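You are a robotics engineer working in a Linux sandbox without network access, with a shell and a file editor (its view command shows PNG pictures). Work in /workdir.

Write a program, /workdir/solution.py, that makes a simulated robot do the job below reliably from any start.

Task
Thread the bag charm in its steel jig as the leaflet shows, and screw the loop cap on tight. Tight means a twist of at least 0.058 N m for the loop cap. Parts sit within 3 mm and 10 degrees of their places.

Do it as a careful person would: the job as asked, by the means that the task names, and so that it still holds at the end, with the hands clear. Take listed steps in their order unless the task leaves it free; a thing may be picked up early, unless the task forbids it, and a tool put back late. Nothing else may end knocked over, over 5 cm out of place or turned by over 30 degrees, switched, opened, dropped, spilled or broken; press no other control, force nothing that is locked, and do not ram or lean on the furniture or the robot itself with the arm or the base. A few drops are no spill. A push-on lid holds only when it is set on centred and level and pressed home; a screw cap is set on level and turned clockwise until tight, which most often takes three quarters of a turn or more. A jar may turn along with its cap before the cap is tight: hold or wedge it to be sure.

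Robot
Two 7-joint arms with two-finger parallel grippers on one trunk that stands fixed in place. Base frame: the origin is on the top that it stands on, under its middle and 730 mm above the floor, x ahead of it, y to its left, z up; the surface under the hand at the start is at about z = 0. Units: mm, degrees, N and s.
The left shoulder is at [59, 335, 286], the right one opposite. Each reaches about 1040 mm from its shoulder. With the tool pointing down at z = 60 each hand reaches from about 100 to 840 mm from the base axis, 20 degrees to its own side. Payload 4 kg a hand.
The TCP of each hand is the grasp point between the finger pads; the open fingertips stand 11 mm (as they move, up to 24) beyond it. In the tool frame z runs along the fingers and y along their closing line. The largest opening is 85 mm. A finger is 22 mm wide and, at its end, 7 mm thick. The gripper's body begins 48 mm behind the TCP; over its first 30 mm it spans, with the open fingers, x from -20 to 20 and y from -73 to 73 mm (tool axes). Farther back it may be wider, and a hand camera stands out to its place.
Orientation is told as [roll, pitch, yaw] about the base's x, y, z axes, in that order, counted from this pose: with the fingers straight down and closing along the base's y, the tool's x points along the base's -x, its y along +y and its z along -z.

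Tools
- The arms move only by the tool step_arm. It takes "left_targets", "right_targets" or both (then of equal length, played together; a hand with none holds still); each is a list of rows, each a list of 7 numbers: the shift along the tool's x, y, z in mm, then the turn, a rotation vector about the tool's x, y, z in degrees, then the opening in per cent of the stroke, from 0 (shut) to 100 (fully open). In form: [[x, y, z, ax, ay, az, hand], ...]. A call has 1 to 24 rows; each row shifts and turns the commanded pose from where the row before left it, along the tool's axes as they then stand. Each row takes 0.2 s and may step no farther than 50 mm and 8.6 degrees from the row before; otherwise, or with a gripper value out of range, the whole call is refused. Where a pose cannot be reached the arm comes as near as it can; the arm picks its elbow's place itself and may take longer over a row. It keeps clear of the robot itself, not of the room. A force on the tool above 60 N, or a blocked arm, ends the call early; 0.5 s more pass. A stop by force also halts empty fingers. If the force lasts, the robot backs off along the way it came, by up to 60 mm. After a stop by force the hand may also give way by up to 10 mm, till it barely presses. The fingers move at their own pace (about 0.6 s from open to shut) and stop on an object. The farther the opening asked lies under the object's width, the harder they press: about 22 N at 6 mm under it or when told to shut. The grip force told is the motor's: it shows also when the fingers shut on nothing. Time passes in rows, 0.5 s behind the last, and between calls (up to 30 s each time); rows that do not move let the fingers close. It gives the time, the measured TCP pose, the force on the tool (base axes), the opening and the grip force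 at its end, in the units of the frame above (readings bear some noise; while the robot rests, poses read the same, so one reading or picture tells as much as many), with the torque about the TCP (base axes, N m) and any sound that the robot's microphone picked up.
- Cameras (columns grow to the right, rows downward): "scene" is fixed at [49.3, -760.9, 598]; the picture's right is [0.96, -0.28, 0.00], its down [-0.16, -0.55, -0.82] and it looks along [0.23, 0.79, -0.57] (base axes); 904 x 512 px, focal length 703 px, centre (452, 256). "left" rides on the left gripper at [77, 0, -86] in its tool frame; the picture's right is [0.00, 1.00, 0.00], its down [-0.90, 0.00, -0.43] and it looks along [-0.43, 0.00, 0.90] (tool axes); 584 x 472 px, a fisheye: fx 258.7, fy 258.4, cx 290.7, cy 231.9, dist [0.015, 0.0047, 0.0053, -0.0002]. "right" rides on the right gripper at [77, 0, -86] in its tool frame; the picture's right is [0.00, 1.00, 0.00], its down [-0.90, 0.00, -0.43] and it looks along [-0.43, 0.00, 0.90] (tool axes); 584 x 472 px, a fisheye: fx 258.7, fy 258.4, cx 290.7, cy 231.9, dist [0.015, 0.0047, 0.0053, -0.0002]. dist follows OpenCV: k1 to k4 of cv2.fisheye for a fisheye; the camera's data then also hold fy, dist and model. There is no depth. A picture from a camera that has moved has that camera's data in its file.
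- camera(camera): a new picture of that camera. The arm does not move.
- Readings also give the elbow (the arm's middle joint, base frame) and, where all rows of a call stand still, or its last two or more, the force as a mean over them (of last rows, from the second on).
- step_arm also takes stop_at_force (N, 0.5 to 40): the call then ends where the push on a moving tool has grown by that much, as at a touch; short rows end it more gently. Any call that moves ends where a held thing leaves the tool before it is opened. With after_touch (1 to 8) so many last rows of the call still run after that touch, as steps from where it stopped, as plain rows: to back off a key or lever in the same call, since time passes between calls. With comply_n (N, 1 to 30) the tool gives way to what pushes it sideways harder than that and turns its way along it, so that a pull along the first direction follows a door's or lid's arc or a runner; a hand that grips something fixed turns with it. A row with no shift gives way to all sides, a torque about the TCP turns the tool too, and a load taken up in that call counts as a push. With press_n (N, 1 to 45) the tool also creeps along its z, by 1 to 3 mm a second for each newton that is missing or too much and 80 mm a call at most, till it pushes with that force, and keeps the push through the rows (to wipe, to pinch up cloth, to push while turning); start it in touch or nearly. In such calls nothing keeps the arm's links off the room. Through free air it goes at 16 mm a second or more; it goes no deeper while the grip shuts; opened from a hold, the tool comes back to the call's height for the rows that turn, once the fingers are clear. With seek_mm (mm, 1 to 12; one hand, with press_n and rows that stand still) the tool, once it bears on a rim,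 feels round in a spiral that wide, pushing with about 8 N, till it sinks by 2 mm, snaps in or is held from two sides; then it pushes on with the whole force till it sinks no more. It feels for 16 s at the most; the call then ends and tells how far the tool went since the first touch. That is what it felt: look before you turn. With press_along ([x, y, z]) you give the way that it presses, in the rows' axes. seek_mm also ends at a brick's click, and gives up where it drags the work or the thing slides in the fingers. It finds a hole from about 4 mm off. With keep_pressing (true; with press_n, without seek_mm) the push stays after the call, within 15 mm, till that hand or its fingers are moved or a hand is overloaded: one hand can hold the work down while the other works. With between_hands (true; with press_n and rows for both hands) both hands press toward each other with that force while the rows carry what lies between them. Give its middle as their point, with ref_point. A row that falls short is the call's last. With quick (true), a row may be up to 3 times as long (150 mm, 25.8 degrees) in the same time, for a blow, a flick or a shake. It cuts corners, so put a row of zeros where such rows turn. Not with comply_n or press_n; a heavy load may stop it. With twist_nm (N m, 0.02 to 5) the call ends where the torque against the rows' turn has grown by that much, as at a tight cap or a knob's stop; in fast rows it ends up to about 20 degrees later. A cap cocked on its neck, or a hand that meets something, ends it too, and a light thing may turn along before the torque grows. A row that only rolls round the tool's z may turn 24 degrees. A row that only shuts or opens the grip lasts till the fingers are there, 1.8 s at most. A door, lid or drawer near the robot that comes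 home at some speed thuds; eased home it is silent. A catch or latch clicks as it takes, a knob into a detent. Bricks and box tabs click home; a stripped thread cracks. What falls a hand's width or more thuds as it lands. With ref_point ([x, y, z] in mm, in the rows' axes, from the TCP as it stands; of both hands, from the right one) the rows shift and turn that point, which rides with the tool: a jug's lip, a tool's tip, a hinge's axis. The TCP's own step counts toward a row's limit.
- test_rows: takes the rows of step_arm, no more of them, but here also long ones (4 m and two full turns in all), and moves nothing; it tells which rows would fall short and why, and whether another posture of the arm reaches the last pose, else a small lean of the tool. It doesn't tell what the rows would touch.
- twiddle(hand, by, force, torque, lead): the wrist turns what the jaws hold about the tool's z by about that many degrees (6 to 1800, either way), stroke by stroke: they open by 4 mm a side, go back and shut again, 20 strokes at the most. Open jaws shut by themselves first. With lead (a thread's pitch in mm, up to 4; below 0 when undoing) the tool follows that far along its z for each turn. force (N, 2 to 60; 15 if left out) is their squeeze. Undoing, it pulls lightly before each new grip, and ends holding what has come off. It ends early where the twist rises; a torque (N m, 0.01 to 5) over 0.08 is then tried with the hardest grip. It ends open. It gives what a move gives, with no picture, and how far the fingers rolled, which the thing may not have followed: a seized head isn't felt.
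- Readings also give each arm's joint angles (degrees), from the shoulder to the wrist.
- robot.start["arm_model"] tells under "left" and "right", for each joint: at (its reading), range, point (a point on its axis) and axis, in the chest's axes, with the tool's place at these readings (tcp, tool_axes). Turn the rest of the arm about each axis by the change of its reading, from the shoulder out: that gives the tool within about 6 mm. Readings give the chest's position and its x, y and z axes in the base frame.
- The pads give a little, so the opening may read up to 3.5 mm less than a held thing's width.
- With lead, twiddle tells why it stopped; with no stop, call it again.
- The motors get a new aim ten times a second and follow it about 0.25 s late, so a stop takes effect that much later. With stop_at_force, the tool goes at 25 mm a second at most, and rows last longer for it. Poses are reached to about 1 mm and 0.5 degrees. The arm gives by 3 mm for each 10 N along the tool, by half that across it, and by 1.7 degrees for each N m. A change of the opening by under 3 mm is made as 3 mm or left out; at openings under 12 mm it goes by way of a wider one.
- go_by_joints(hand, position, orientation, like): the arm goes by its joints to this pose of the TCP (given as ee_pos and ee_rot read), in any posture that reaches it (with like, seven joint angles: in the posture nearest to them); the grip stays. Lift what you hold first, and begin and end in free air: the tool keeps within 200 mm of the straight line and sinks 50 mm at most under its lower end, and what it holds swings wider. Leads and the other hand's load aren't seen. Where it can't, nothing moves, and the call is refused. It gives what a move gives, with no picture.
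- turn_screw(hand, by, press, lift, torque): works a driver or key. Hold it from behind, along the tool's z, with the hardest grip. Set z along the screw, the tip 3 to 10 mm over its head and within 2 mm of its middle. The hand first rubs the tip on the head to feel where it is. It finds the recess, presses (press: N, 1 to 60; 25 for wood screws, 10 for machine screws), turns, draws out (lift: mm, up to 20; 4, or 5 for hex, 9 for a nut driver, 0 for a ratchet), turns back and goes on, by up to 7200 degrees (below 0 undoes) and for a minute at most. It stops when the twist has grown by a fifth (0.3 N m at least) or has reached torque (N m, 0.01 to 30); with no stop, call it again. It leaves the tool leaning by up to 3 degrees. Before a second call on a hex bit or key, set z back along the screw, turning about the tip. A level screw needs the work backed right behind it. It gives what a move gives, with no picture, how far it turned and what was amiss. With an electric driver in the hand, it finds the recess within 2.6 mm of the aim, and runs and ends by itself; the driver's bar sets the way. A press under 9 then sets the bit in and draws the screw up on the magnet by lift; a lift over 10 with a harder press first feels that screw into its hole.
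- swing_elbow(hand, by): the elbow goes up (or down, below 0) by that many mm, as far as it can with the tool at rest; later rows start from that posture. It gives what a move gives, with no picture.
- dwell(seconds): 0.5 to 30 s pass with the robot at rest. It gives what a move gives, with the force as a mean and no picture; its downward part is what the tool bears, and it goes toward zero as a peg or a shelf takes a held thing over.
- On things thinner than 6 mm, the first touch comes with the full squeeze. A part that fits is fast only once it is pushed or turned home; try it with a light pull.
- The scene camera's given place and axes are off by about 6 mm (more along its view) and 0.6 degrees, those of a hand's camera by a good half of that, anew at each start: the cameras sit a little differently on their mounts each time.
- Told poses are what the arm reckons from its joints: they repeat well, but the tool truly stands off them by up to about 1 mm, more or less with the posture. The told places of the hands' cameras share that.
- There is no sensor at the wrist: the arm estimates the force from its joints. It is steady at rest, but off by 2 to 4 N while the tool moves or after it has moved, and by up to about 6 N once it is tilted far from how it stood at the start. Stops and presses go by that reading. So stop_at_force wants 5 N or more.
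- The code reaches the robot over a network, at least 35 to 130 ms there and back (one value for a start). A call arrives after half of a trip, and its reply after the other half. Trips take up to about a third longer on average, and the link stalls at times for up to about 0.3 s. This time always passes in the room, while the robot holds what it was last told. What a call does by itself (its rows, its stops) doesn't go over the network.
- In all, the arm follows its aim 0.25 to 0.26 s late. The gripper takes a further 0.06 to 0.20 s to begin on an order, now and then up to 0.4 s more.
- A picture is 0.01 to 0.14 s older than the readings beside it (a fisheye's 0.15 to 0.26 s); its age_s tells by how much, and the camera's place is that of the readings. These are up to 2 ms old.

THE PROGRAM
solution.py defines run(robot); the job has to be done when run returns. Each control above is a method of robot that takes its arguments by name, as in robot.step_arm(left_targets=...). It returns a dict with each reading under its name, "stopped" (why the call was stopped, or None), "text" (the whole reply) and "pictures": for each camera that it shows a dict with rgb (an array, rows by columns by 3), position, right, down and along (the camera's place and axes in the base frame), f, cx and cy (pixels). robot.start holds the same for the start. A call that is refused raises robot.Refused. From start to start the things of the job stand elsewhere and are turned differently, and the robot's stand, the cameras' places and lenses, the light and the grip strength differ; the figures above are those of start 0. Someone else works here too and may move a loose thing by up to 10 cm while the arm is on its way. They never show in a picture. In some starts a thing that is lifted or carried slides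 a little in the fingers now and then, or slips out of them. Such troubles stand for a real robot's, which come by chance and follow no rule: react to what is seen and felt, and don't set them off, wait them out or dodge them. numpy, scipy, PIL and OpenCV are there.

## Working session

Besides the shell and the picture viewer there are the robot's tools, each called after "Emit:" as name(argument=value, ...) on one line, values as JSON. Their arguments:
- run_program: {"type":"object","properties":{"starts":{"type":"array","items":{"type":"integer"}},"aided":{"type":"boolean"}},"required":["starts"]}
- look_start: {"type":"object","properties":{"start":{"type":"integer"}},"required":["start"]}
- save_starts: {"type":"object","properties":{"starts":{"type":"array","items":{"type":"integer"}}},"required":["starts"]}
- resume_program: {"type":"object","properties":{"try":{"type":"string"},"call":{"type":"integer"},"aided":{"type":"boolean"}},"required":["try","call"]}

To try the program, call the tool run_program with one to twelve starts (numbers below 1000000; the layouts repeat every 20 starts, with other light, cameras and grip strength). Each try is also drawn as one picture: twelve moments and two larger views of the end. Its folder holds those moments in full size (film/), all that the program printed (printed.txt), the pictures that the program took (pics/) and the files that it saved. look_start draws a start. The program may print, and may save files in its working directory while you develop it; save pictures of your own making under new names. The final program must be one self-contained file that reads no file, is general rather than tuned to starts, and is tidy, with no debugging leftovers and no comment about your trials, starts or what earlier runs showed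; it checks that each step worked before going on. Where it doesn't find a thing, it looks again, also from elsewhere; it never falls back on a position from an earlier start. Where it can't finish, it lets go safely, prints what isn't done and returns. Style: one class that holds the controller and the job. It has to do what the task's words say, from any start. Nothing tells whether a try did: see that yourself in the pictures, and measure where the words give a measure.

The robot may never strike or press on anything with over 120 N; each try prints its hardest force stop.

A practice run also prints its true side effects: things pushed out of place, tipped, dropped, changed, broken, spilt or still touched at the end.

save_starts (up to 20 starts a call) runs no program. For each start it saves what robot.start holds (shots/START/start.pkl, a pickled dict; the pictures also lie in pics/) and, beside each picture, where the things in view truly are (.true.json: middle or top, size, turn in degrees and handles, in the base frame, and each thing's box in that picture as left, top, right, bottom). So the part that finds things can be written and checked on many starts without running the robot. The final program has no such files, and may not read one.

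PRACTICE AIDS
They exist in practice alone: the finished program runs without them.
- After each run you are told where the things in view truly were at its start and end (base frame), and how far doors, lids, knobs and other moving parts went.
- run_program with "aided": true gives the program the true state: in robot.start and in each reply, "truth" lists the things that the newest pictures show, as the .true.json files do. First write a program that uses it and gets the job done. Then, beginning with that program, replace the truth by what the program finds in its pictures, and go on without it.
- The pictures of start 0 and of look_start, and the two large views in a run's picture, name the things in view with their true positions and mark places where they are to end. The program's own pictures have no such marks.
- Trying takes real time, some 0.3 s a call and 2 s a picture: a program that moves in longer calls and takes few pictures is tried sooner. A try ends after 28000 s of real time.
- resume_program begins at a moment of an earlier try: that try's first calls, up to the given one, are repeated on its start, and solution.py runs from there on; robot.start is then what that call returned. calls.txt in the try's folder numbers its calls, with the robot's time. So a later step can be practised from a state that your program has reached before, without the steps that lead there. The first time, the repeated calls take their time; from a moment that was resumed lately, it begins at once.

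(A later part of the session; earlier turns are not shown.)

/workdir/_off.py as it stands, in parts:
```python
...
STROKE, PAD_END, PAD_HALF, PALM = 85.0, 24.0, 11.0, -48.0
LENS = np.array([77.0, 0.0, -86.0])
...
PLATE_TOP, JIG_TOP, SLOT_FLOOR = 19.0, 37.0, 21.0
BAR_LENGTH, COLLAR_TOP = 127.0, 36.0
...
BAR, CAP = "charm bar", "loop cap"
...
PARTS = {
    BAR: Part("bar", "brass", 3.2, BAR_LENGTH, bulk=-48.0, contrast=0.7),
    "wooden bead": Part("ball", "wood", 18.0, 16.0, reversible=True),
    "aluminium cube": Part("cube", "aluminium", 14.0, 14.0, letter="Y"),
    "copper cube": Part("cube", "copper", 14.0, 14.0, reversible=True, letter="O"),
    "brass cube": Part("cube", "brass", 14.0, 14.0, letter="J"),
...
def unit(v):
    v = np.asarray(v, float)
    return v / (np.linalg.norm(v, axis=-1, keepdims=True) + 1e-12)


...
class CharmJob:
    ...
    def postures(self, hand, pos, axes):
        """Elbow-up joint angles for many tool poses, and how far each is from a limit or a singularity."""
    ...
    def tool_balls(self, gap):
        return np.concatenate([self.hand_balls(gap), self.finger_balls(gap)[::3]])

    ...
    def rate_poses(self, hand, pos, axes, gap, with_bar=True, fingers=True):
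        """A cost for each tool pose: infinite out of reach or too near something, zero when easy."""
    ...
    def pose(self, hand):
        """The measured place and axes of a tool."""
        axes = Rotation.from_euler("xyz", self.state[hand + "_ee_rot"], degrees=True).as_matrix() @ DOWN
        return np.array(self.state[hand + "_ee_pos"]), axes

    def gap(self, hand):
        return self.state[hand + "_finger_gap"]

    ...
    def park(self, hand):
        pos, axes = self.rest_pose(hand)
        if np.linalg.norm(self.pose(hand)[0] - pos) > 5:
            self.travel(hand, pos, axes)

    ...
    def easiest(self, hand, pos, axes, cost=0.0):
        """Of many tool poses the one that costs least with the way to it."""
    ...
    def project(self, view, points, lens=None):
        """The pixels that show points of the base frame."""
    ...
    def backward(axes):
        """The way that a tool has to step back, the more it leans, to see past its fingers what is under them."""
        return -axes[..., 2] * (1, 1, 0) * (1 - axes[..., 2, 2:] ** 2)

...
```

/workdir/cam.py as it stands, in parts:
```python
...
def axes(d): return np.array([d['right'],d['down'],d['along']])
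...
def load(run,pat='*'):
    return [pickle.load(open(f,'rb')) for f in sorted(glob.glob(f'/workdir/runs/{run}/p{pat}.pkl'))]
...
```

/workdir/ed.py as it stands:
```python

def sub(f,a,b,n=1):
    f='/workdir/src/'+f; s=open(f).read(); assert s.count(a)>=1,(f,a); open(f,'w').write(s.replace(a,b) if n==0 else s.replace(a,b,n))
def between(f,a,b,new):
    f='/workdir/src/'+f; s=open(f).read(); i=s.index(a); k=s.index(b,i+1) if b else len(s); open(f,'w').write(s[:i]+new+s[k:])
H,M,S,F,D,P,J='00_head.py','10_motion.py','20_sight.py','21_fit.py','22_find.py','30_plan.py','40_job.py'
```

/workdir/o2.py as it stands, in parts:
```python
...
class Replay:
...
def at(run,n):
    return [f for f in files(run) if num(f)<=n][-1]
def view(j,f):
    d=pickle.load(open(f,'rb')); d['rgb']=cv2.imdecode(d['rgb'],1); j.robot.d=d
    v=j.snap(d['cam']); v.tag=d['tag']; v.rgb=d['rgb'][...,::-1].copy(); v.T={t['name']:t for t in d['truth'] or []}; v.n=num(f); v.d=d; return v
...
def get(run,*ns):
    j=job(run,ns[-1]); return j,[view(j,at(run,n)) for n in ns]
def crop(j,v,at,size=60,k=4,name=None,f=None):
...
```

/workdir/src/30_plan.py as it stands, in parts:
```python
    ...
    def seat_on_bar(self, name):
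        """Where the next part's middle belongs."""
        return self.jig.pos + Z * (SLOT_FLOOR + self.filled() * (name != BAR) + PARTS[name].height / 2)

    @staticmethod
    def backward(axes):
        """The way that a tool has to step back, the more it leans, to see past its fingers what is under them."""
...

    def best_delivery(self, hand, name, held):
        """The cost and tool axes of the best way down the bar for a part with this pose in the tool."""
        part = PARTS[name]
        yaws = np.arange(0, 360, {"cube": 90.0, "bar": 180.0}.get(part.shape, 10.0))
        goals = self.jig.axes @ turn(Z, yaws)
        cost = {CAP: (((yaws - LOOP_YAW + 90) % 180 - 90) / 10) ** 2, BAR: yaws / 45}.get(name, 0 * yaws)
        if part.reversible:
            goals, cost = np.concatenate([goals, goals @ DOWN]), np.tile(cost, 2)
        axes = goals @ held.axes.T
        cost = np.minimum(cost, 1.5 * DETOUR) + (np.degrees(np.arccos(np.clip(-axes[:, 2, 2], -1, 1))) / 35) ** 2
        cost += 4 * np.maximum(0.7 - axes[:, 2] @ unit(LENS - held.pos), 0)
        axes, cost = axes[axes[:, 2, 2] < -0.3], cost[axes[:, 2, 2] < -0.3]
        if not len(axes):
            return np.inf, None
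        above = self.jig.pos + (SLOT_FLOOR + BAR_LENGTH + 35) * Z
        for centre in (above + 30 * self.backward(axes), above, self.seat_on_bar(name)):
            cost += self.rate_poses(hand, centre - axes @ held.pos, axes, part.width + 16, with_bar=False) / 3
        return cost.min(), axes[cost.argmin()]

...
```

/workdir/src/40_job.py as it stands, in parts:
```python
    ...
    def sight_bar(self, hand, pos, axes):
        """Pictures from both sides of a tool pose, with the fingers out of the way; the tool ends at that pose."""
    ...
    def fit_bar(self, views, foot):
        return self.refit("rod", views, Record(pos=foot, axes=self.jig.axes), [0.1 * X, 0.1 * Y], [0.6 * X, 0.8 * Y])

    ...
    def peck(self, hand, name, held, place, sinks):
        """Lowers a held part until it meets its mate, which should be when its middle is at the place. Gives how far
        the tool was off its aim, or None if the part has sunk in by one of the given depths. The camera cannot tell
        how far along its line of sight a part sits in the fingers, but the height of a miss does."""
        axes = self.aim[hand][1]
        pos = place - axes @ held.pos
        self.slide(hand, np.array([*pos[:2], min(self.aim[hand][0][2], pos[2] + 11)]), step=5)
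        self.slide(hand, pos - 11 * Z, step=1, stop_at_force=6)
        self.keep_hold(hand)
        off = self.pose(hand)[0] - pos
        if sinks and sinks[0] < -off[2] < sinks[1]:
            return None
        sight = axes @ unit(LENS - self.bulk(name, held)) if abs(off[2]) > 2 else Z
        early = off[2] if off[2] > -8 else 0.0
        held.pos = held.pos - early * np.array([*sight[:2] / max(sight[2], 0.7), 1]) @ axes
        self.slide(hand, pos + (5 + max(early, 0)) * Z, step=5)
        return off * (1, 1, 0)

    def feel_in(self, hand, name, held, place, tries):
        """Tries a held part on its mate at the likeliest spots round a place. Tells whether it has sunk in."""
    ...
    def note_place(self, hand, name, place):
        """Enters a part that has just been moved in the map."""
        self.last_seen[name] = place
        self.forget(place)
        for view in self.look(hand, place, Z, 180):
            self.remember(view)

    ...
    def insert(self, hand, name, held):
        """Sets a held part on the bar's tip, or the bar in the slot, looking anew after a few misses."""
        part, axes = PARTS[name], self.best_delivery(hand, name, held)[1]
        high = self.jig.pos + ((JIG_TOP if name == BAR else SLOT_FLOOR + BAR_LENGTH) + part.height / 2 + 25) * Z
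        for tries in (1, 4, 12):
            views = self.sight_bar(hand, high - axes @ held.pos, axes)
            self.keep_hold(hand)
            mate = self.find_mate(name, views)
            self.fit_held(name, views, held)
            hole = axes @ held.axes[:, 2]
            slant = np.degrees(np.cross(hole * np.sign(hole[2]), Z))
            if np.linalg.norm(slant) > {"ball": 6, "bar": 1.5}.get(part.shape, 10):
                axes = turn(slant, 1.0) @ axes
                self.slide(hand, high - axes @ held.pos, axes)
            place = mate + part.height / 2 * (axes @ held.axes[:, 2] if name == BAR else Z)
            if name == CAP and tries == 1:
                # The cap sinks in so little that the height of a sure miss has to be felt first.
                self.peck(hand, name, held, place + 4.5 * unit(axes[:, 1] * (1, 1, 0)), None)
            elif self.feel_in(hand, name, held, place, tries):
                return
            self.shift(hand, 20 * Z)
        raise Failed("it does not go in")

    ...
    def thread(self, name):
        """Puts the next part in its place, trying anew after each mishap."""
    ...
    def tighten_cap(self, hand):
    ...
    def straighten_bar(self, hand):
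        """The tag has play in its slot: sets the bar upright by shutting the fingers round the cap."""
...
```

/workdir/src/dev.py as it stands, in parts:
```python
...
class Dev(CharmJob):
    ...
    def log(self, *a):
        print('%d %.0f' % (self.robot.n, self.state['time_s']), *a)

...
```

```bash
cd /workdir && cat rep.py fin.py o2.py | head -120; sed -n 355,385p runs/034_start46/calls.txt | cut -c1-260
```

```text
import sys,re,glob
def c(l):
    l=re.sub(r'\[ +','[',l); l=re.sub(' +',' ',l); return l.replace('array(','').replace('. ',' ').replace('.]',']').replace(' ]',']').replace('; the commanded pose is now the measured one','').rstrip()
for d in sorted(glob.glob(f'runs/{sys.argv[1]}*'),key=lambda d:int(d.split('start')[1])):
    L=open(d+'/log.txt').read().splitlines(); print('#',d[5:],c(L[-1]),'OK' if L[-2].startswith('The charm') else 'FAIL'); last=None; n=0
    for l in L[:-1]:
        keep=not re.match(r'\d+ \d+ ',l) and 'twiddle' not in l and 'STOP' not in l or 'SETDOWN' in l or 'NUDGE' in l or ('pecks' in l and l.count('[')>2) or 'shows seated False' in l
        if keep and not l.startswith(('  File','    ','The charm')):
            l=c(l)
            if 'pecks' in l: l=l[:l.index('pecks')]+'pecks x%d last %s'%(l.count('['),l[l.rindex('['):])
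            if l!=last and n<int(sys.argv[2] if sys.argv[2:] else 12): print('   ',l[:190]); n+=1
            last=l
import sys,glob,pickle,numpy as np,re
for d in sorted(glob.glob(f'runs/{sys.argv[1]}*'),key=lambda d:int(d.split('start')[1])):
    L=open(d+'/log.txt').read().splitlines(); i=[k for k,l in enumerate(L) if '== tighten' in l]
    if not i: continue
    L=L[i[0]:]; out=[]
    for l in L:
        if 'cap yaw' in l: out.append('y%s/%s'%(l.split()[4],(int(re.search(r'T yaw (-?\d+)',l)[1])%180)))
        elif 'fingers rolled' in l: out.append('tw')
        elif 'feel' in l and float(l.replace(']','').split()[-1])>150: w=l.split(']')[1].split(); out.append('%s|%s'%(w[0],w[1]))
        elif ' tight' in l and 'T yaw' in l: out.append('T%d'%(int(re.search(r'T yaw (-?\d+)',l)[1])%180))
        elif l.startswith('loop cap'): out.append('!'+l[10:30])
    print(d[14:],*out)
import os,glob,pickle,numpy as np,cv2,sys,time
np.set_printoptions(precision=2,suppress=True,linewidth=220)
open('/workdir/_off.py','w').write(''.join(open(f).read() for f in sorted(glob.glob('/workdir/src/[0-4]*.py'))))
from _off import *
from cam import tile
class Replay:
    start=pickle.load(open('/workdir/shots/0/start.pkl','rb'))
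    def dwell(s,seconds): return s.d['last']
    def camera(s,camera): return {'pictures':{camera:s.d}}
def files(run,pat='*'): return sorted(glob.glob(f'/workdir/runs/{run}/p[0-9]*_{pat}.pkl'))
def num(f): return int(os.path.basename(f)[1:5])
def at(run,n):
    return [f for f in files(run) if num(f)<=n][-1]
def view(j,f):
    d=pickle.load(open(f,'rb')); d['rgb']=cv2.imdecode(d['rgb'],1); j.robot.d=d
    v=j.snap(d['cam']); v.tag=d['tag']; v.rgb=d['rgb'][...,::-1].copy(); v.T={t['name']:t for t in d['truth'] or []}; v.n=num(f); v.d=d; return v
def job(run,n):
    j=CharmJob(Replay()); d=pickle.load(open(at(run,n),'rb'))
    for k,x in d['job'].items(): setattr(j,k,Record(**x) if k in ('board','jig','bar','leaflet') and x else x)
    j.state=d['last']
    if 'threaded' in d['job']: j.done=[BAR]+j.threaded
    if j.jig:
        j.lay_out_map(); j.remember(view(j,at(run,n)))
    return j
def get(run,*ns):
    j=job(run,ns[-1]); return j,[view(j,at(run,n)) for n in ns]
def crop(j,v,at,size=60,k=4,name=None,f=None):
    m=j.project(v,np.asarray(at,float)); u,w=int(m[0])-size//2,int(m[1])-size//2
    im=cv2.getRectSubPix(v.rgb,(size,size),(u+size/2-.5,w+size/2-.5)); im=cv2.resize((255*(im/255)**.75).astype(np.uint8),None,fx=k,fy=k,interpolation=cv2.INTER_CUBIC)
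    if f is not None:
        o=j.outline(name); s=unit((v.eye-f.pos-f.axes@o[:,:3].mean(0))@f.axes); e,wt=j.evidence(o,v,f.pos[None],f.axes[None],behind_fingers=False)
        P=f.pos+(o[:,:3]+unit(np.cross(o[:,3:6],s))*o[:,12:13])@f.axes.T
        for q,a in zip((j.project(v,P)-[u,w]+.5)*k-.5,wt[0]):
            if a>0.3 and 0<=q.min() and q.max()<size*k-1: im[int(round(q[1])),int(round(q[0]))]=(0,255,0)
    cv2.putText(im,str(v.n),(2,12),0,0.45,(0,255,255))
    return im
355 821.9 s go_by_joints
356 823.0 s dwell
357 823.0 s camera
358 824.1 s go_by_joints
359 825.1 s dwell
360 825.2 s camera
361 826.2 s go_by_joints
362 827.9 s step_arm
363 832.7 s step_arm
364 833.8 s step_arm
365 834.8 s step_arm
366 835.9 s go_by_joints
367 836.9 s dwell
368 837.0 s camera
369 838.0 s go_by_joints
370 839.1 s dwell
371 839.1 s camera
372 840.3 s go_by_joints
373 842.2 s step_arm
374 843.6 s step_arm
375 844.5 s step_arm
376 845.3 s step_arm
377 847.8 s step_arm
378 848.5 s step_arm
379 849.2 s step_arm
380 851.8 s step_arm
381 852.7 s step_arm
382 853.5 s step_arm
383 856.0 s step_arm
384 856.7 s step_arm
385 857.7 s step_arm
```

```bash
cd /workdir && grep -E "bar tip" runs/034_start46/log.txt | head -12; cat > /tmp/a.py <<'E'
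from o2 import *
j,V=get('034_start46',357,360)
f=j.fit_bar(V,j.jig.pos+SLOT_FLOOR*Z); print(f.axes[:,2]*127,f.mark,V[0].T[BAR],V[1].T[BAR],[v.eye for v in V],j.jig.pos)
tip=j.jig.pos+140*Z
ims=[crop(j,v,tip,120,4) for v in V]+[crop(j,v,tip,120,4,'rod',f) for v in V]
cv2.imwrite('/tmp/a.png',np.vstack([np.hstack(ims[:2]),np.hstack(ims[2:])]))
E
PYTHONPATH=. python3 /tmp/a.py
```

```text
39 118   bar tip [0.3 0.7] m 1.19 jig [235.9  40.3] 0.1 1.46 [328. 166.  72.] T yaw -90 tilt 0
86 201   bar tip [-0.2  0. ] m 1.44 jig [235.7  40.9] -0.1 1.70 [236.  41.  84.] T yaw -90 tilt 0
126 289   bar tip [-0.4  0.7] m 1.17 jig [235.8  40.5] 0.0 1.57 [236.  41.  84.] T yaw -90 tilt 0
210 509   bar tip [0.8 0.7] m 1.15 jig [235.9  40.3] 0.0 1.56 [236.  41.  84.] T yaw -90 tilt 0
249 604   bar tip [-0.6  0.4] m 1.01 jig [236.7  40.3] 0.0 1.34 [236.  41.  84.] T yaw -90 tilt 0
289 685   bar tip [0.6 0.2] m 1.50 jig [236.7  40.3] 0.0 1.34 [236.  41.  84.] T yaw -90 tilt 0
326 752   bar tip [0.3 0.3] m 1.36 jig [236.   40.1] -0.2 1.48 [236.  41.  84.] T yaw -90 tilt 0
361 826   bar tip [ 5.  -1.6] m 1.30 jig [236.   40.1] -0.2 1.48 [236.  41.  84.] T yaw -90 tilt 0
372 840   bar tip [4.9 7.3] m 0.87 jig [236.5  40.3] -0.1 1.40 [236.  40. 110.] T yaw -90 tilt 1
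392 863   bar tip [-0.9  4.9] m 0.94 jig [236.5  40.3] -0.1 1.40 [235.  41. 126.] T yaw -90 tilt 1
758 1795   bar tip [-1.8 -4.8] m 0.13 jig [247.1  31.3] -7.8 1.50 [245.  36. 113.] T yaw -75 tilt 3
827 2002   bar tip [-0.9 -0.2] m 0.06 jig [246.3  30.5] -8.0 1.15 [242.  25. 240.] T yaw 136 tilt 171Traceback (most recent call last):
  File "/tmp/a.py", line 1, in <module>
    from o2 import *
  File "/workdir/o2.py", line 1, in <module>
    import os,glob,pickle,numpy as np,cv2,sys,time
ModuleNotFoundError: No module named 'cv2'
```

View /tmp/a.png

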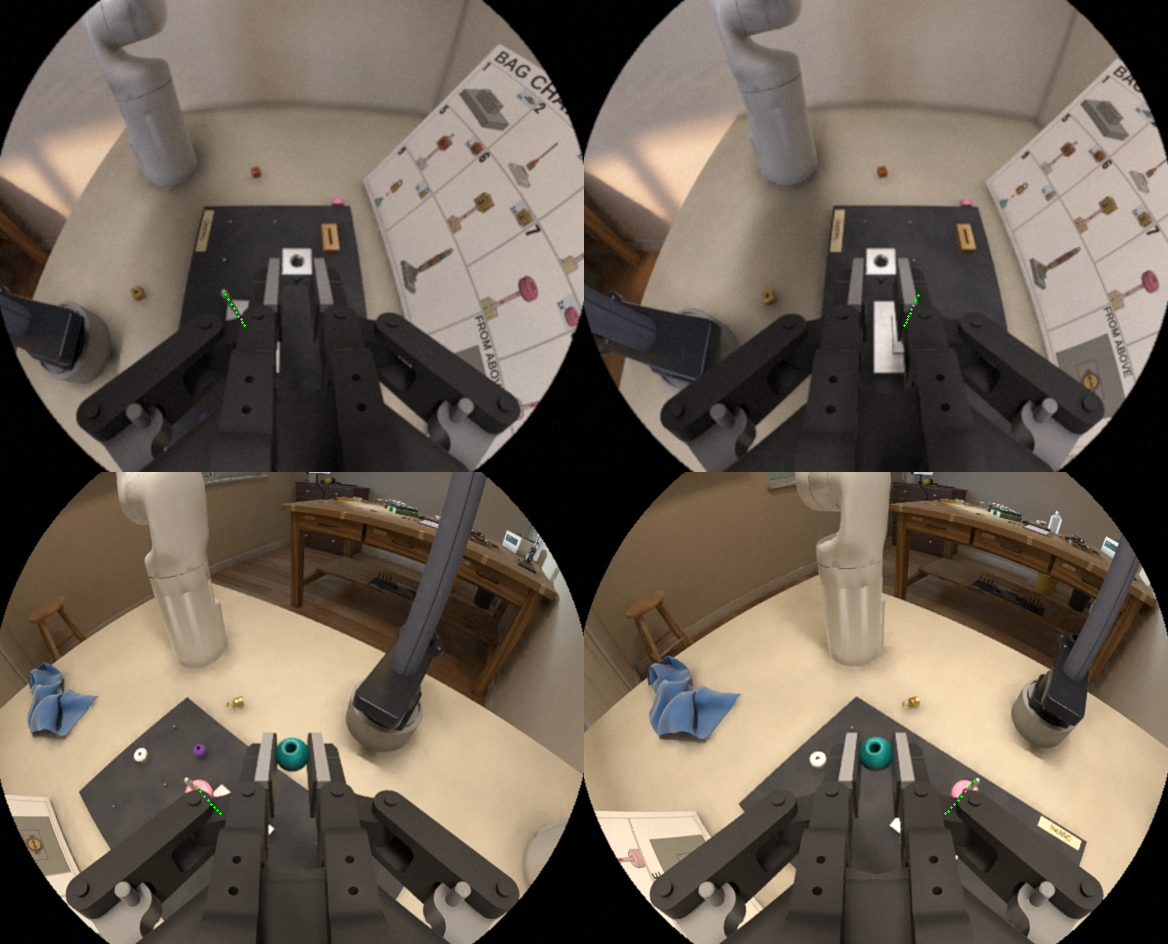

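```bash
cd /workdir && cp /tmp/a.py t1.py && python3 t1.py
```

```text
[  4.92  -1.67 126.89] 1.3052837271455047 {'name': 'charm bar', 'centre': [236.0, 41.0, 84.0], 'size': [22.0, 12.0, 127.0], 'yaw': -90.0, 'tilt': 0, 'foot_top_z': [21.0, 148.0]} {'name': 'charm bar', 'centre': [236.0, 41.0, 84.0], 'size': [22.0, 12.0, 127.0], 'yaw': -90.0, 'tilt': 0, 'foot_top_z': [21.0, 148.0]} [array([239.2,  72.2, 304.6]), array([283.1,  58.2, 304.3])] [236.    40.06   0.  ]
```

View /tmp/a.png

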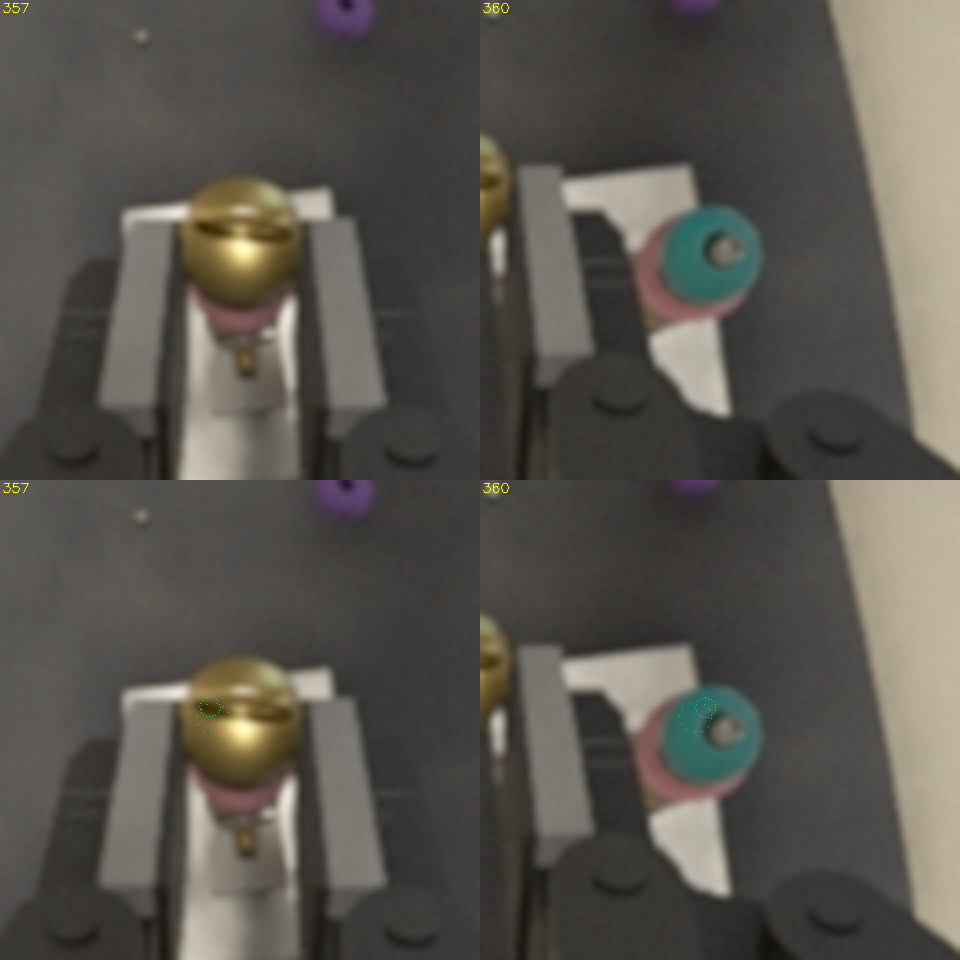

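```bash
cd /workdir && ls runs | sed 's/_.*//' | uniq -c | tr '\n' ';'; echo; cat > t1.py <<'E'
import glob,re,numpy as np
out=[]
for d in sorted(glob.glob('runs/0[1-3]*')):
    try: L=open(d+'/log.txt').read()
    except: continue
    if '== loop cap' not in L: continue
    L=L[L.index('== loop cap'):]
    for l in L.splitlines():
        if 'pecks [' in l:
            P=[np.array(x.split(),float) for x in re.findall(r'\[([^\]]*)\]',l)]
            if len(P[0])==3 and np.hypot(*P[0][:2])>3: out.append((d[5:],P[0][2],P[-1][2],len(P)))
print(len(out)); print(sorted(round(o[1],1) for o in out).__repr__().replace('np.float64','').replace('(','').replace(')',''))
print([o for o in out if abs(o[1]+1)>1.5])
print(sorted(float(o[2]) for o in out))
E
python3 t1.py
cat > t2.py <<'E'
from o2 import *
import glob
rows=[]
for run in sorted(glob.glob('runs/03[14]_*')):
    run=run[5:]; j=None
    for h in sorted(glob.glob(f'runs/{run}/h*.pkl')):
        name,ns,held=pickle.load(open(h,'rb'))
        if name==BAR: continue
        held=Record(**held); j=j or CharmJob(Replay())
        V=[view(j,at(run,n)) for n in ns]
        j.lens=V[0].d['job']['lens']; tip=V[0].d['job']['jig']['pos']+148*Z
        r=[]
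        for v in V:
            p=j.project(v,tip); c=v.tool[0]+v.tool[1]@held.pos
            ang=np.degrees(np.arccos(unit(c-v.eye)@unit(tip-v.eye)))
            dt=cv2.distanceTransform(np.uint8(v.clear),cv2.DIST_L2,3)
            r+=[ang,dt[int(p[1]),int(p[0])]]
        base=np.linalg.norm(V[0].eye-V[1].eye)
        rows.append(r+[base])
        if min(r[0],r[2])<8 or min(r[1],r[3])<5: print(run,name,ns,np.round(r),round(base),np.round(V[0].tool[1][:,2],1))
print(len(rows),np.percentile(rows,[5,25,50],axis=0))
E
python3 t2.py
```

```text
      1 010;      1 011;      1 012;      1 013;      2 014;      1 015;      1 016;      1 017;     10 018;     10 019;      2 020;      4 021;     10 022;      1 023;      6 024;      1 025;     10 026;      1 027;      1 028;      1 029;      1 030;     12 031;      1 032;      1 033;     12 034;
50
[-5.8, -2.9, -2.0, -1.9, -1.9, -1.9, -1.8, -1.8, -1.8, -1.8, -1.8, -1.7, -1.6, -1.5, -1.5, -1.4, -1.4, -1.4, -1.4, -1.4, -1.3, -1.3, -1.2, -1.2, -1.2, -1.2, -1.1, -1.1, -0.9, -0.8, -0.8, -0.8, -0.6, -0.6, -0.5, -0.4, -0.4, -0.3, -0.2, -0.2, -0.2, -0.2, -0.1, -0.1, 0.0, 0.1, 0.2, 0.3, 0.5, 1.1]
[('022_start16', np.float64(1.1), np.float64(-3.9), 2), ('022_start4', np.float64(-2.9), np.float64(-8.2), 2), ('034_start46', np.float64(-5.8), np.float64(0.0), 17)]
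[-9.3, -8.2, -7.0, -6.4, -6.3, -6.3, -6.3, -5.8, -5.7, -5.6, -5.6, -5.6, -5.6, -5.6, -5.5, -5.5, -5.5, -5.5, -5.4, -5.4, -5.4, -5.4, -5.4, -5.4, -5.4, -5.4, -5.4, -5.4, -5.3, -5.3, -5.2, -5.2, -5.2, -5.2, -5.2, -5.2, -5.2, -5.2, -5.1, -5.1, -5.1, -5.1, -5.1, -5.0, -4.9, -4.9, -4.9, -4.6, -3.9, 0.0]
031_start25 loop cap [334, 338] [23.  4. 23.  1.] 130 [ 0.7  0.5 -0.5]
031_start25 loop cap [346, 350] [23.  5. 23.  3.] 130 [ 0.7  0.5 -0.5]
031_start34 loop cap [371, 375] [23.  1. 23.  0.] 130 [-0.8 -0.2 -0.5]
031_start34 loop cap [383, 387] [23.  2. 23.  1.] 130 [-0.8 -0.2 -0.5]
031_start37 loop cap [409, 412] [23.  1. 10.  0.] 90 [ 0.8 -0.4 -0.5]
031_start37 loop cap [420, 423] [23.  1. 10.  0.] 91 [ 0.8 -0.4 -0.5]
031_start38 loop cap [405, 409] [23.  5. 23.  5.] 130 [-0.5 -0.7 -0.5]
031_start38 loop cap [417, 421] [23.  6. 23.  5.] 130 [-0.5 -0.7 -0.5]
034_start46 loop cap [357, 360] [ 1. 12. 16.  0.] 46 [-0.1 -0.7 -0.7]
034_start46 loop cap [368, 371] [ 4. 14. 23. 16.] 67 [-0.1 -0.7 -0.7]
034_start46 loop cap [388, 391] [ 2. 11.  9.  0.] 25 [-0.1 -0.7 -0.7]
192 [[ 21.24   8.17  21.3    6.38 129.09]
 [ 22.65  36.56  22.73  35.6  129.7 ]
 [ 23.56  39.98  23.59  39.71 129.97]]
```

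```bash
cd /workdir && cp -r src src_034 && cat > t1.py <<'E'
from ed import *
between(J,'    def sight_bar','    def fit_bar','''    def sight_bar(self, hand, pos, axes):
        """Two pictures, from far apart, of what is under the fingers at a tool pose; the tool ends at that pose."""
        steps = np.array(list(product((65, 45, 25, 0, -25, -45, -65), (0, 25, 50, 75, -40), (0, 25))))
        places = pos + steps @ [axes[:, 1], self.backward(axes), Z]
        balls = np.vstack([self.tool_balls(self.gap(hand)), (0, 0, 18, 14)])
        balls, sights = balls[balls[:, 2] > PALM], unit((pos - 35 * Z - places) @ axes + 18 * Z - LENS)
        past = (np.linalg.norm(np.cross(balls[:, :3] - LENS, sights[:, None]), axis=2) - balls[:, 3]).min(1)
        views, last = [], pos
        for _ in range(2):
            cost = np.maximum(8 - past, 0) + steps[:, 2] / 8 - abs((places - last) @ axes[:, 1]) / 10
            last = self.easiest(hand, places, [axes] * len(places), cost)[0]
            self.travel(hand, last, axes)
            views.append(self.snap(hand))
        self.travel(hand, pos, axes)
        return views

''')
E
python3 t1.py
cat > t2.py <<'E'
from o2 import *
import glob
class Dry(CharmJob):
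    def travel(s,hand,pos,axes): s.out.append(pos); s.state=dict(s.state); s.state[hand+'_joint angles']=s.postures(hand,pos,axes)[0][0]
    def snap(s,hand): return None
rows=[]
for run in sorted(glob.glob('runs/03[14]_*')):
    run=run[5:]
    for h in sorted(glob.glob(f'runs/{run}/h*.pkl')):
        name,ns,held=pickle.load(open(h,'rb'))
        if name==BAR: continue
        held=Record(**held); j=CharmJob(Replay()); v=view(j,at(run,ns[0]))
        for k,x in v.d['job'].items(): setattr(j,k,Record(**x) if k in ('board','jig','bar','leaflet') and x else x)
        axes=v.tool[1]; tip=j.jig.pos+148*Z; pos=tip+(PARTS[name].height/2+25)*Z-axes@held.pos
        j.__class__=Dry; j.out=[]; j.sight_bar(v.hand,pos,axes)
        dt=cv2.distanceTransform(np.uint8(v.clear),cv2.DIST_L2,3); r=[]
        for o in j.out[:2]:
            t=tip+v.tool[0]-o; p=j.project(v,t); c=v.tool[0]+v.tool[1]@held.pos
            r+=[np.degrees(np.arccos(unit(c-v.eye)@unit(t-v.eye))),dt[int(p[1]),int(p[0])]]
        base=np.linalg.norm(j.out[0]-j.out[1]); rows.append(r+[base])
        if min(r[0],r[2])<12 or min(r[1],r[3])<12 or axes[2,2]>-.75: print(run,name,ns,np.round(r),round(base),np.round(axes[:,2],1),np.round(j.out[0]-pos),np.round(j.out[1]-pos))
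print(len(rows),np.percentile(rows,[0,5,25,50],axis=0))
E
python3 t2.py
```

```text
031_start21 brass cube [301, 304] [21. 11. 21.  9.] 130 [ 0.5 -0.  -0.9] [ -0. -65.   0.] [ 0. 65. -0.]
031_start21 loop cap [448, 452] [30. 77. 30. 78.] 130 [-0.1 -0.7 -0.7] [-66.  -5.  -0.] [ 62. -23.   0.]
031_start21 loop cap [460, 464] [30. 77. 30. 78.] 130 [-0.1 -0.7 -0.7] [-66.  -5.  -0.] [ 62. -23.   0.]
031_start24 copper cube [580, 584] [22. 37. 22. 21.] 130 [-0.7 -0.  -0.7] [18. 65.  0.] [  9. -65.   0.]
031_start24 brass cube [753, 757] [22. 28. 22. 23.] 130 [ 0.7  0.  -0.7] [ -9. -65.   0.] [-9. 65.  0.]
031_start24 teal bead [891, 894] [22. 30. 22. 11.] 131 [ 0.3 -0.4 -0.9] [-57. -32.  -0.] [55. 35.  0.]
031_start24 loop cap [928, 932] [22. 16. 22. 52.] 134 [-0.5 -0.7 -0.5] [ 61. -27.   0.] [-23.  77.  -0.]
031_start24 loop cap [940, 944] [22. 18. 22. 54.] 134 [-0.5 -0.7 -0.5] [ 61. -27.   0.] [-23.  77.  -0.]
031_start25 loop cap [334, 338] [22. 26. 22. 25.] 130 [ 0.7  0.5 -0.5] [-54.  40.   0.] [ 29. -61.  -0.]
031_start25 loop cap [346, 350] [22. 27. 22. 25.] 130 [ 0.7  0.5 -0.5] [-54.  40.   0.] [ 29. -61.  -0.]
031_start27 loop cap [372, 376] [22. 27. 22. 40.] 130 [ 0.4  0.6 -0.7] [ 50. -42.   0.] [-63.  22.   0.]
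031_start27 loop cap [384, 388] [22. 29. 22. 42.] 130 [ 0.4  0.6 -0.7] [ 50. -42.  -0.] [-63.  22.   0.]
031_start30 loop cap [302, 306] [22. 27. 22. 25.] 130 [-0.4 -0.6 -0.7] [-50.  42.   0.] [ 60. -27.  -0.]
031_start30 loop cap [314, 318] [22. 25. 22. 24.] 130 [-0.4 -0.6 -0.7] [-50.  42.   0.] [ 60. -28.  -0.]
031_start34 loop cap [371, 375] [22. 26. 22. 27.] 130 [-0.8 -0.2 -0.5] [-2. 67.  0.] [ 33. -58.   0.]
031_start34 loop cap [383, 387] [22. 27. 22. 28.] 130 [-0.8 -0.2 -0.5] [-2. 67.  0.] [ 33. -58.   0.]
031_start36 loop cap [360, 364] [30. 72. 30. 70.] 130 [ 0.2  0.7 -0.7] [-58.  32.   0.] [66. -5. -0.]
031_start36 loop cap [372, 376] [30. 72. 30. 69.] 130 [ 0.2  0.7 -0.7] [-58.  32.   0.] [66. -5.  0.]
031_start37 loop cap [409, 412] [22. 28. 12. 35.] 96 [ 0.8 -0.4 -0.5] [-43. -52.  -0.] [-33.  43.   0.]
031_start37 loop cap [420, 423] [22. 26. 12. 34.] 96 [ 0.8 -0.4 -0.5] [-42. -52.   0.] [-33.  43.  -0.]
031_start38 loop cap [405, 409] [22. 21. 22. 54.] 134 [-0.5 -0.7 -0.5] [ 61. -27.   0.] [-23.  78.  -0.]
031_start38 loop cap [417, 421] [22. 23. 22. 56.] 134 [-0.5 -0.7 -0.5] [ 61. -27.   0.] [-22.  78.  -0.]
031_start39 loop cap [347, 351] [21. 21. 23.  7.] 131 [ 0.3  0.8 -0.5] [ 55. -37.   0.] [-61.  22.  -0.]
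031_start39 loop cap [359, 363] [22. 23. 15. 12.] 110 [ 0.3  0.8 -0.5] [ 56. -37.   0.] [-48.   1.   0.]
031_start39 loop cap [380, 384] [22. 22. 15. 12.] 110 [ 0.3  0.8 -0.5] [ 56. -37.  -0.] [-48.   1.   0.]
034_start40 loop cap [346, 349] [22. 36. 22. 22.] 130 [-0.4 -0.6 -0.7] [-47.  48.   0.] [ 61. -25.   0.]
034_start40 loop cap [357, 360] [22. 36. 22. 23.] 130 [-0.4 -0.6 -0.7] [-47.  48.   0.] [ 61. -25.  -0.]
034_start41 brass cube [340, 343] [21. 16. 21.  4.] 130 [ 0.5 -0.  -0.9] [ -3. -65.   0.] [ 5. 65. -0.]
034_start41 loop cap [486, 489] [30. 74. 30. 74.] 130 [ 0.  -0.7 -0.7] [-65. -15.  -0.] [ 65. -13.   0.]
034_start41 loop cap [497, 500] [30. 75. 30. 75.] 130 [ 0.  -0.7 -0.7] [-65. -15.   0.] [ 65. -13.  -0.]
034_start42 copper cube [154, 157] [22. 20. 22. 59.] 134 [ 0.   0.9 -0.5] [ 65. -16.   0.] [-65. -49.  -0.]
034_start42 loop cap [306, 309] [21. 38. 22. 59.] 131 [ 0.4  0.7 -0.5] [ 39. -61.  -0.] [-81.  -8.   0.]
034_start42 loop cap [317, 320] [21. 39. 22. 59.] 131 [ 0.4  0.7 -0.5] [ 39. -61.   0.] [-81.  -8.  -0.]
034_start43 aluminium cube [306, 309] [22. 43. 22. 23.] 130 [ 0.7  0.  -0.7] [-18. -65.  -0.] [-9. 65.  0.]
034_start43 loop cap [512, 515] [22. 15. 22. 54.] 134 [-0.5 -0.7 -0.5] [ 62. -25.  -0.] [-27.  75.   0.]
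034_start43 loop cap [523, 526] [22. 16. 22. 56.] 134 [-0.5 -0.7 -0.5] [ 62. -24.  -0.] [-27.  75.   0.]
034_start44 brass cube [192, 195] [23. 47. 20. 47.] 117 [-0.   0.9 -0.5] [ 65. -48.  -0.] [-25.  26.   0.]
034_start44 loop cap [303, 306] [22. 20. 22. 53.] 134 [-0.5 -0.7 -0.5] [ 61. -27.  -0.] [-21.  78.   0.]
034_start44 loop cap [314, 317] [22. 20. 22. 54.] 134 [-0.5 -0.7 -0.5] [ 61. -27.  -0.] [-21.  79.   0.]
034_start45 pink bead [246, 249] [21. 11. 22. 34.] 131 [-0.5  0.5 -0.7] [52. 40.  0.] [-27. -65.  -0.]
034_start45 loop cap [370, 373] [21. 25. 21. 56.] 134 [-0.5 -0.7 -0.5] [ 63. -23.   0.] [-27.  77.   0.]
034_start45 loop cap [381, 384] [22. 27. 22. 58.] 134 [-0.5 -0.7 -0.5] [ 63. -23.  -0.] [-28.  76.   0.]
034_start46 pink bead [285, 288] [22. 24. 23. 39.] 131 [-0.8  0.3 -0.6] [48. 51.  0.] [ 14. -75.  -0.]
034_start46 loop cap [357, 360] [9. 9. 9. 9.] 0 [-0.1 -0.7 -0.7] [26.  6.  0.] [26.  6.  0.]
034_start46 loop cap [368, 371] [16. 20.  9. 10.] 20 [-0.1 -0.7 -0.7] [46.  3.  0.] [26.  5.  0.]
034_start46 loop cap [388, 391] [ 7. 11.  7. 11.] 0 [-0.1 -0.7 -0.7] [ -2. -14.   0.] [ -2. -14.   0.]
034_start47 loop cap [334, 337] [22. 22. 22. 26.] 130 [ 0.2  0.6 -0.7] [ 59. -29.  -0.] [-64.  14.   0.]
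034_start47 loop cap [345, 348] [22. 21. 22. 25.] 130 [ 0.2  0.6 -0.7] [ 59. -29.  -0.] [-64.  14.   0.]
034_start48 aluminium cube [135, 138] [21. 13. 21.  9.] 130 [-0.5 -0.  -0.9] [-0. 65.  0.] [  0. -65.  -0.]
034_start49 brass cube [292, 295] [22. 27. 22. 48.] 131 [-0.7  0.  -0.7] [  9. -65.   0.] [26. 65. -0.]
034_start49 teal bead [370, 373] [25. 66. 24. 59.] 131 [-0.7 -0.5 -0.5] [ 65. -31.  -0.] [-6. 79.  0.]
034_start49 teal bead [381, 384] [26. 65. 24. 59.] 131 [-0.6 -0.5 -0.5] [ 65. -31.   0.] [-7. 79. -0.]
034_start49 loop cap [421, 424] [22. 26. 22. 26.] 130 [-0.7 -0.3 -0.7] [-15.  64.  -0.] [ 31. -58.   0.]
034_start49 loop cap [432, 435] [22. 28. 22. 28.] 130 [-0.7 -0.3 -0.7] [-15.  64.   0.] [ 31. -58.  -0.]
034_start50 copper cube [376, 379] [22. 28. 23. 54.] 131 [ 0.7 -0.  -0.7] [ -9. -65.   0.] [-26.  65.  -0.]
034_start50 loop cap [552, 555] [22. 32. 22. 32.] 130 [-0.3 -0.6 -0.7] [-53.  39.   0.] [ 61. -24.   0.]
034_start50 loop cap [563, 566] [22. 34. 22. 33.] 130 [-0.3 -0.6 -0.7] [-52.  39.   0.] [ 61. -24.  -0.]
034_start51 loop cap [336, 339] [22. 23. 22. 27.] 130 [-0.8 -0.3 -0.5] [ 38. -55.   0.] [-8. 66.  0.]
034_start51 loop cap [347, 350] [22. 23. 22. 27.] 130 [-0.8 -0.3 -0.5] [ 38. -55.   0.] [-8. 66. -0.]
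192 [[  6.69   8.6    6.69   4.11   0.  ]
 [ 21.49  19.09  21.19  17.14 130.  ]
 [ 22.15  30.43  22.19  35.19 130.  ]
 [ 23.54  42.03  23.55  42.72 130.  ]]
```

```bash
cd /workdir && cat > t1.py <<'E'
from ed import *
sub(J,'(0, 25, 50, 75, -40), (0, 25))))','(30, 0, -20, -40, -60), (0, 25))))')
sub(J,'[axes[:, 1], self.backward(axes), Z]','[axes[:, 1], axes[:, 2] * (1, 1, 0), Z]')
sub(J,'np.maximum(8 - past, 0) + steps[:, 2] / 8','np.maximum(14 - past, 0) ** 2 / 16 + steps[:, 2] / 8')
between(P,'    @staticmethod\n    def backward','    def best_delivery','')
between(P,'        above = self.jig.pos + (SLOT_FLOOR + BAR_LENGTH + 35) * Z','        return cost.min(), axes','''        above, aside = self.jig.pos + (SLOT_FLOOR + BAR_LENGTH + 35) * Z, 45 * axes[:, :, 1]
        behind = above - 30 * axes[:, :, 2] * (1, 1, 0) * (1 - axes[:, 2, 2:] ** 2)
        low, high, *sights = (self.rate_poses(hand, place - axes @ held.pos, axes, part.width + 16, with_bar=False)
                              for place in (self.seat_on_bar(name), above, behind + aside, behind - aside))
        cost += (low + high + np.min(sights, 0) + np.isinf(sights).any(0) * 3) / 3
''')
sub(J,'''                self.peck(hand, name, held, place + 4.5 * unit(axes[:, 1] * (1, 1, 0)), None)
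            elif self.feel_in(hand, name, held, place, tries):
                return
''','''                if self.peck(hand, name, held, place + 4.5 * unit(axes[:, 1] * (1, 1, 0)), (4, 8)) is None:
                    return
            elif self.feel_in(hand, name, held, place, tries):
                return
''')
sub(J,'if sinks and sinks[0] <','if sinks[0] <')
sub(J,'the height of a sure miss has to be felt first','the height of a miss has to be felt first')
E
python3 t1.py; sed -i 's/ or axes\[2,2\]>-.75//' t2.py; python3 t2.py; sed -n '/def best_delivery/,/return cost.min/p' src/30_plan.py
```

```text
031_start39 loop cap [347, 351] [21. 42. 23.  7.] 134 [ 0.3  0.8 -0.5] [ 49. -55.   0.] [-61.  22.  -0.]
031_start39 loop cap [359, 363] [21. 43. 23.  9.] 134 [ 0.3  0.8 -0.5] [ 49. -54.   0.] [-61.  22.   0.]
031_start39 loop cap [380, 384] [21. 42. 23.  8.] 134 [ 0.3  0.8 -0.5] [ 49. -55.  -0.] [-61.  22.   0.]
034_start46 loop cap [357, 360] [16.  6. 10. 10.] 50 [-0.1 -0.7 -0.7] [45. -5.  0.] [ -2. -21.   0.]
034_start46 loop cap [368, 371] [10. 14. 10. 10.] 43 [-0.1 -0.7 -0.7] [26. 11.  0.] [ -2. -21.   0.]
034_start46 loop cap [388, 391] [ 9. 12.  9. 12.] 0 [-0.1 -0.7 -0.7] [ -3. -21.   0.] [ -3. -21.   0.]
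192 [[  9.21   6.43   9.21   7.39   0.  ]
 [ 21.25  26.79  21.53  26.79 130.  ]
 [ 22.58  38.34  22.65  37.53 130.  ]
 [ 23.5   42.99  23.51  42.99 130.26]]
    def best_delivery(self, hand, name, held):
        """The cost and tool axes of the best way down the bar for a part with this pose in the tool."""
        part = PARTS[name]
        yaws = np.arange(0, 360, {"cube": 90.0, "bar": 180.0}.get(part.shape, 10.0))
        goals = self.jig.axes @ turn(Z, yaws)
        cost = {CAP: (((yaws - LOOP_YAW + 90) % 180 - 90) / 10) ** 2, BAR: yaws / 45}.get(name, 0 * yaws)
        if part.reversible:
            goals, cost = np.concatenate([goals, goals @ DOWN]), np.tile(cost, 2)
        axes = goals @ held.axes.T
        cost = np.minimum(cost, 1.5 * DETOUR) + (np.degrees(np.arccos(np.clip(-axes[:, 2, 2], -1, 1))) / 35) ** 2
        cost += 4 * np.maximum(0.7 - axes[:, 2] @ unit(LENS - held.pos), 0)
        axes, cost = axes[axes[:, 2, 2] < -0.3], cost[axes[:, 2, 2] < -0.3]
        if not len(axes):
            return np.inf, None
        above, aside = self.jig.pos + (SLOT_FLOOR + BAR_LENGTH + 35) * Z, 45 * axes[:, :, 1]
        behind = above - 30 * axes[:, :, 2] * (1, 1, 0) * (1 - axes[:, 2, 2:] ** 2)
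        low, high, *sights = (self.rate_poses(hand, place - axes @ held.pos, axes, part.width + 16, with_bar=False)
                              for place in (self.seat_on_bar(name), above, behind + aside, behind - aside))
        cost += (low + high + np.min(sights, 0) + np.isinf(sights).any(0) * 3) / 3
        return cost.min(), axes[cost.argmin()]
```

```bash
cd /workdir && python3 mk_exp.py 034_start46 344 <<'E'
def exp(j,robot):
    j.note_place('right',CAP,np.array([321.,-135,16])); j.thread(CAP)
    j.tighten_cap('left'); j.straighten_bar('left'); j.park('left'); j.park('right')
E
```

```text
(no output)
```

Emit:
resume_program(try="034_start46", call=344, aided=true)

```text
start 46: the program ran to its end; ended at 1160 s after 127 calls; force stops 0; side effects: none; picture: runs/035_start46/film.png
truly, at the start (base frame, mm): charm bar middle [328.0, 166.0, 72.0], turned -90.0 degrees; wooden bead middle [329.0, 34.0, 17.0], turned -129.0 degrees; aluminium cube middle [67.0, -112.0, 7.0], turned -9.0 degrees; copper cube middle [220.0, 305.0, 7.0], turned -71.0 degrees; brass cube middle [78.0, 85.0, 7.0], turned -148.0 degrees; pink bead middle [347.0, 237.0, 10.0], turned -159.0 degrees; teal bead middle [276.0, -59.0, 17.0], turned -151.0 degrees; loop cap middle [324.0, -140.0, 16.0], turned 31.0 degrees; leaflet middle [509.0, 88.0, 133.0], turned -86.0 degrees; white bead middle [256.0, -114.0, 14.0], turned -90.0 degrees; beading jig middle [236.0, 41.0, 23.0], turned -90.0 degrees; black work board middle [256.0, 41.0, 12.0], turned -90.0 degrees; purple bead middle [194.0, -54.0, 17.0], turned -90.0 degrees; blue cloth middle [351.0, -419.0, 16.0], its own corners [[398.0, -519.0, 5.0], [346.0, -422.0, 1.0], [260.0, -308.0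, 1.0], [418.0, -438.0, 1.0]], 26% lying open
truly, at the end (base frame, mm): charm bar middle [236.0, 42.0, 84.0], turned -90.0 degrees; wooden bead middle [236.0, 42.0, 65.0], turned -171.0 degrees; aluminium cube middle [236.0, 43.0, 80.0], turned 0.0 degrees; copper cube middle [236.0, 41.0, 94.0], turned 90.0 degrees; brass cube middle [237.0, 42.0, 108.0], turned 1.0 degrees; pink bead middle [237.0, 42.0, 120.0], turned -76.0 degrees; teal bead middle [236.0, 42.0, 132.0], turned -86.0 degrees; loop cap middle [236.0, 42.0, 153.0], turned -88.0 degrees
```

```bash
cd /workdir && cut -c1-220 runs/035_start46/log.txt | grep -v twiddle | head -50
```

```text
348 799 == loop cap
357 815   fit loop cap [351, 354, 357] [ 321.3 -135.4   16. ] m 2.06 tilt 90 yaw 32 err [ 0.5 -0.5  0. ] T yaw 31 tilt 90
357 815   fit brass cube [351, 354, 357] [ 323.  -138.5   16. ] m 1.01 tilt 90 yaw 0 err [  87.  -179.5  -92. ] T yaw 1 tilt 0
357 815   shows locate True col 0.87 
357 815   plan 11.7 right seat [ 7.1  0.  20.1] z [-0.4  0.6 -0.7] gap 30.0 0.5s
358 823   plan 8.5 left seat [ 5.7  0.  20.7] z [-0.3  0.4 -0.9] gap 30.0 0.5s
362 830   hover [ 320.9 -134.6   16. ] m 2.26 tilt 90 yaw 31 err [0.  0.3 0. ] T yaw 31 tilt 90
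374 850   bar tip [0.3 0.9] m 1.62 jig [236.   40.1] -0.1 1.79 [236.  41.  84.] T yaw -90 tilt 0
374 850   held [ 5.3  0.  20.6] -> [ 4.9  0.  20.3] turn [-0.  0. -0.] m 2.30 true [ 5.7  0.5 20. ] T yaw -41 tilt 0
385 864   bar tip [1.6 1.7] m 1.62 jig [236.   39.1] -0.4 1.57 [237.  41.  84.] T yaw -90 tilt 1
385 864   held [ 5.5  0.  19.9] -> [ 5.3  0.  19.8] turn [-0. -0.  0.] m 2.33 true [ 5.2  0.4 20.3] T yaw -40 tilt 1
387 870   pecks [-4.3  2.5 -0.8] [-0.2  0.2 -5. ]
394 880   shows seated True col 0.87 [235.8  40.5 150. ] m 1.85 tilt 0 yaw -39 err [-1.2 -0.5 -0. ] T yaw -40 tilt 0
394 880 == tighten (array([237.,  41., 150.]), 'T yaw -40 tilt 0')
421 1072   cap yaw -67 lean [-0.3  1.7  0. ] (array([236.,  41., 147.]), 'T yaw -54 tilt 0') jig [236.   39.1   0. ] (array([236.,  41.,  23.]), 'T yaw -90 tilt 0')
430 1081   cap yaw 134 lean [-0.1  2.3  0. ] (array([236.,  41., 147.]), 'T yaw -54 tilt 0') jig [236.   39.1   0. ] (array([236.,  41.,  23.]), 'T yaw -90 tilt 0')
435 1098   feel right [-1.7 -4.4  0.6] -0.39 2.0 [265.    0.   53.4]
437 1105   feel right [-0.7 -4.1  2.1] -0.32 1.5 [265.5  -0.2  41.1]
439 1108   feel right [ 0.1 -8.   7.8] -0.3 2.0 [267.2  -0.8  39.2]
441 1112   feel right [ 0.2 -6.8 10.9] -0.3 2.5 [267.2  -0.7  39.1]
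443 1114   feel right [ 0.3 -5.1 15.1] -0.34 2.8 [267.3  -0.8  39. ]
445 1117   feel right [-0.8 -4.1 15.1] -0.34 2.8 [267.3  -0.8  38.9]
452 1128   feel left [-0.5 -1.6  0.6] -0.05 4.0 [235.9  40.1 179.1]
454 1133   feel left [-0.3 -2.3  1.1] 0.22 4.5 [235.9  40.2 179. ]
458 1137 tight (array([236.,  42., 147.]), 'T yaw -88 tilt 0')
470 1156   cap yaw 98 lean [-0.4 -0.7  0. ] (array([236.,  42., 147.]), 'T yaw -88 tilt 0') jig [235.8  41.1   0. ] (array([236.,  42.,  23.]), 'T yaw -90 tilt 0')
```

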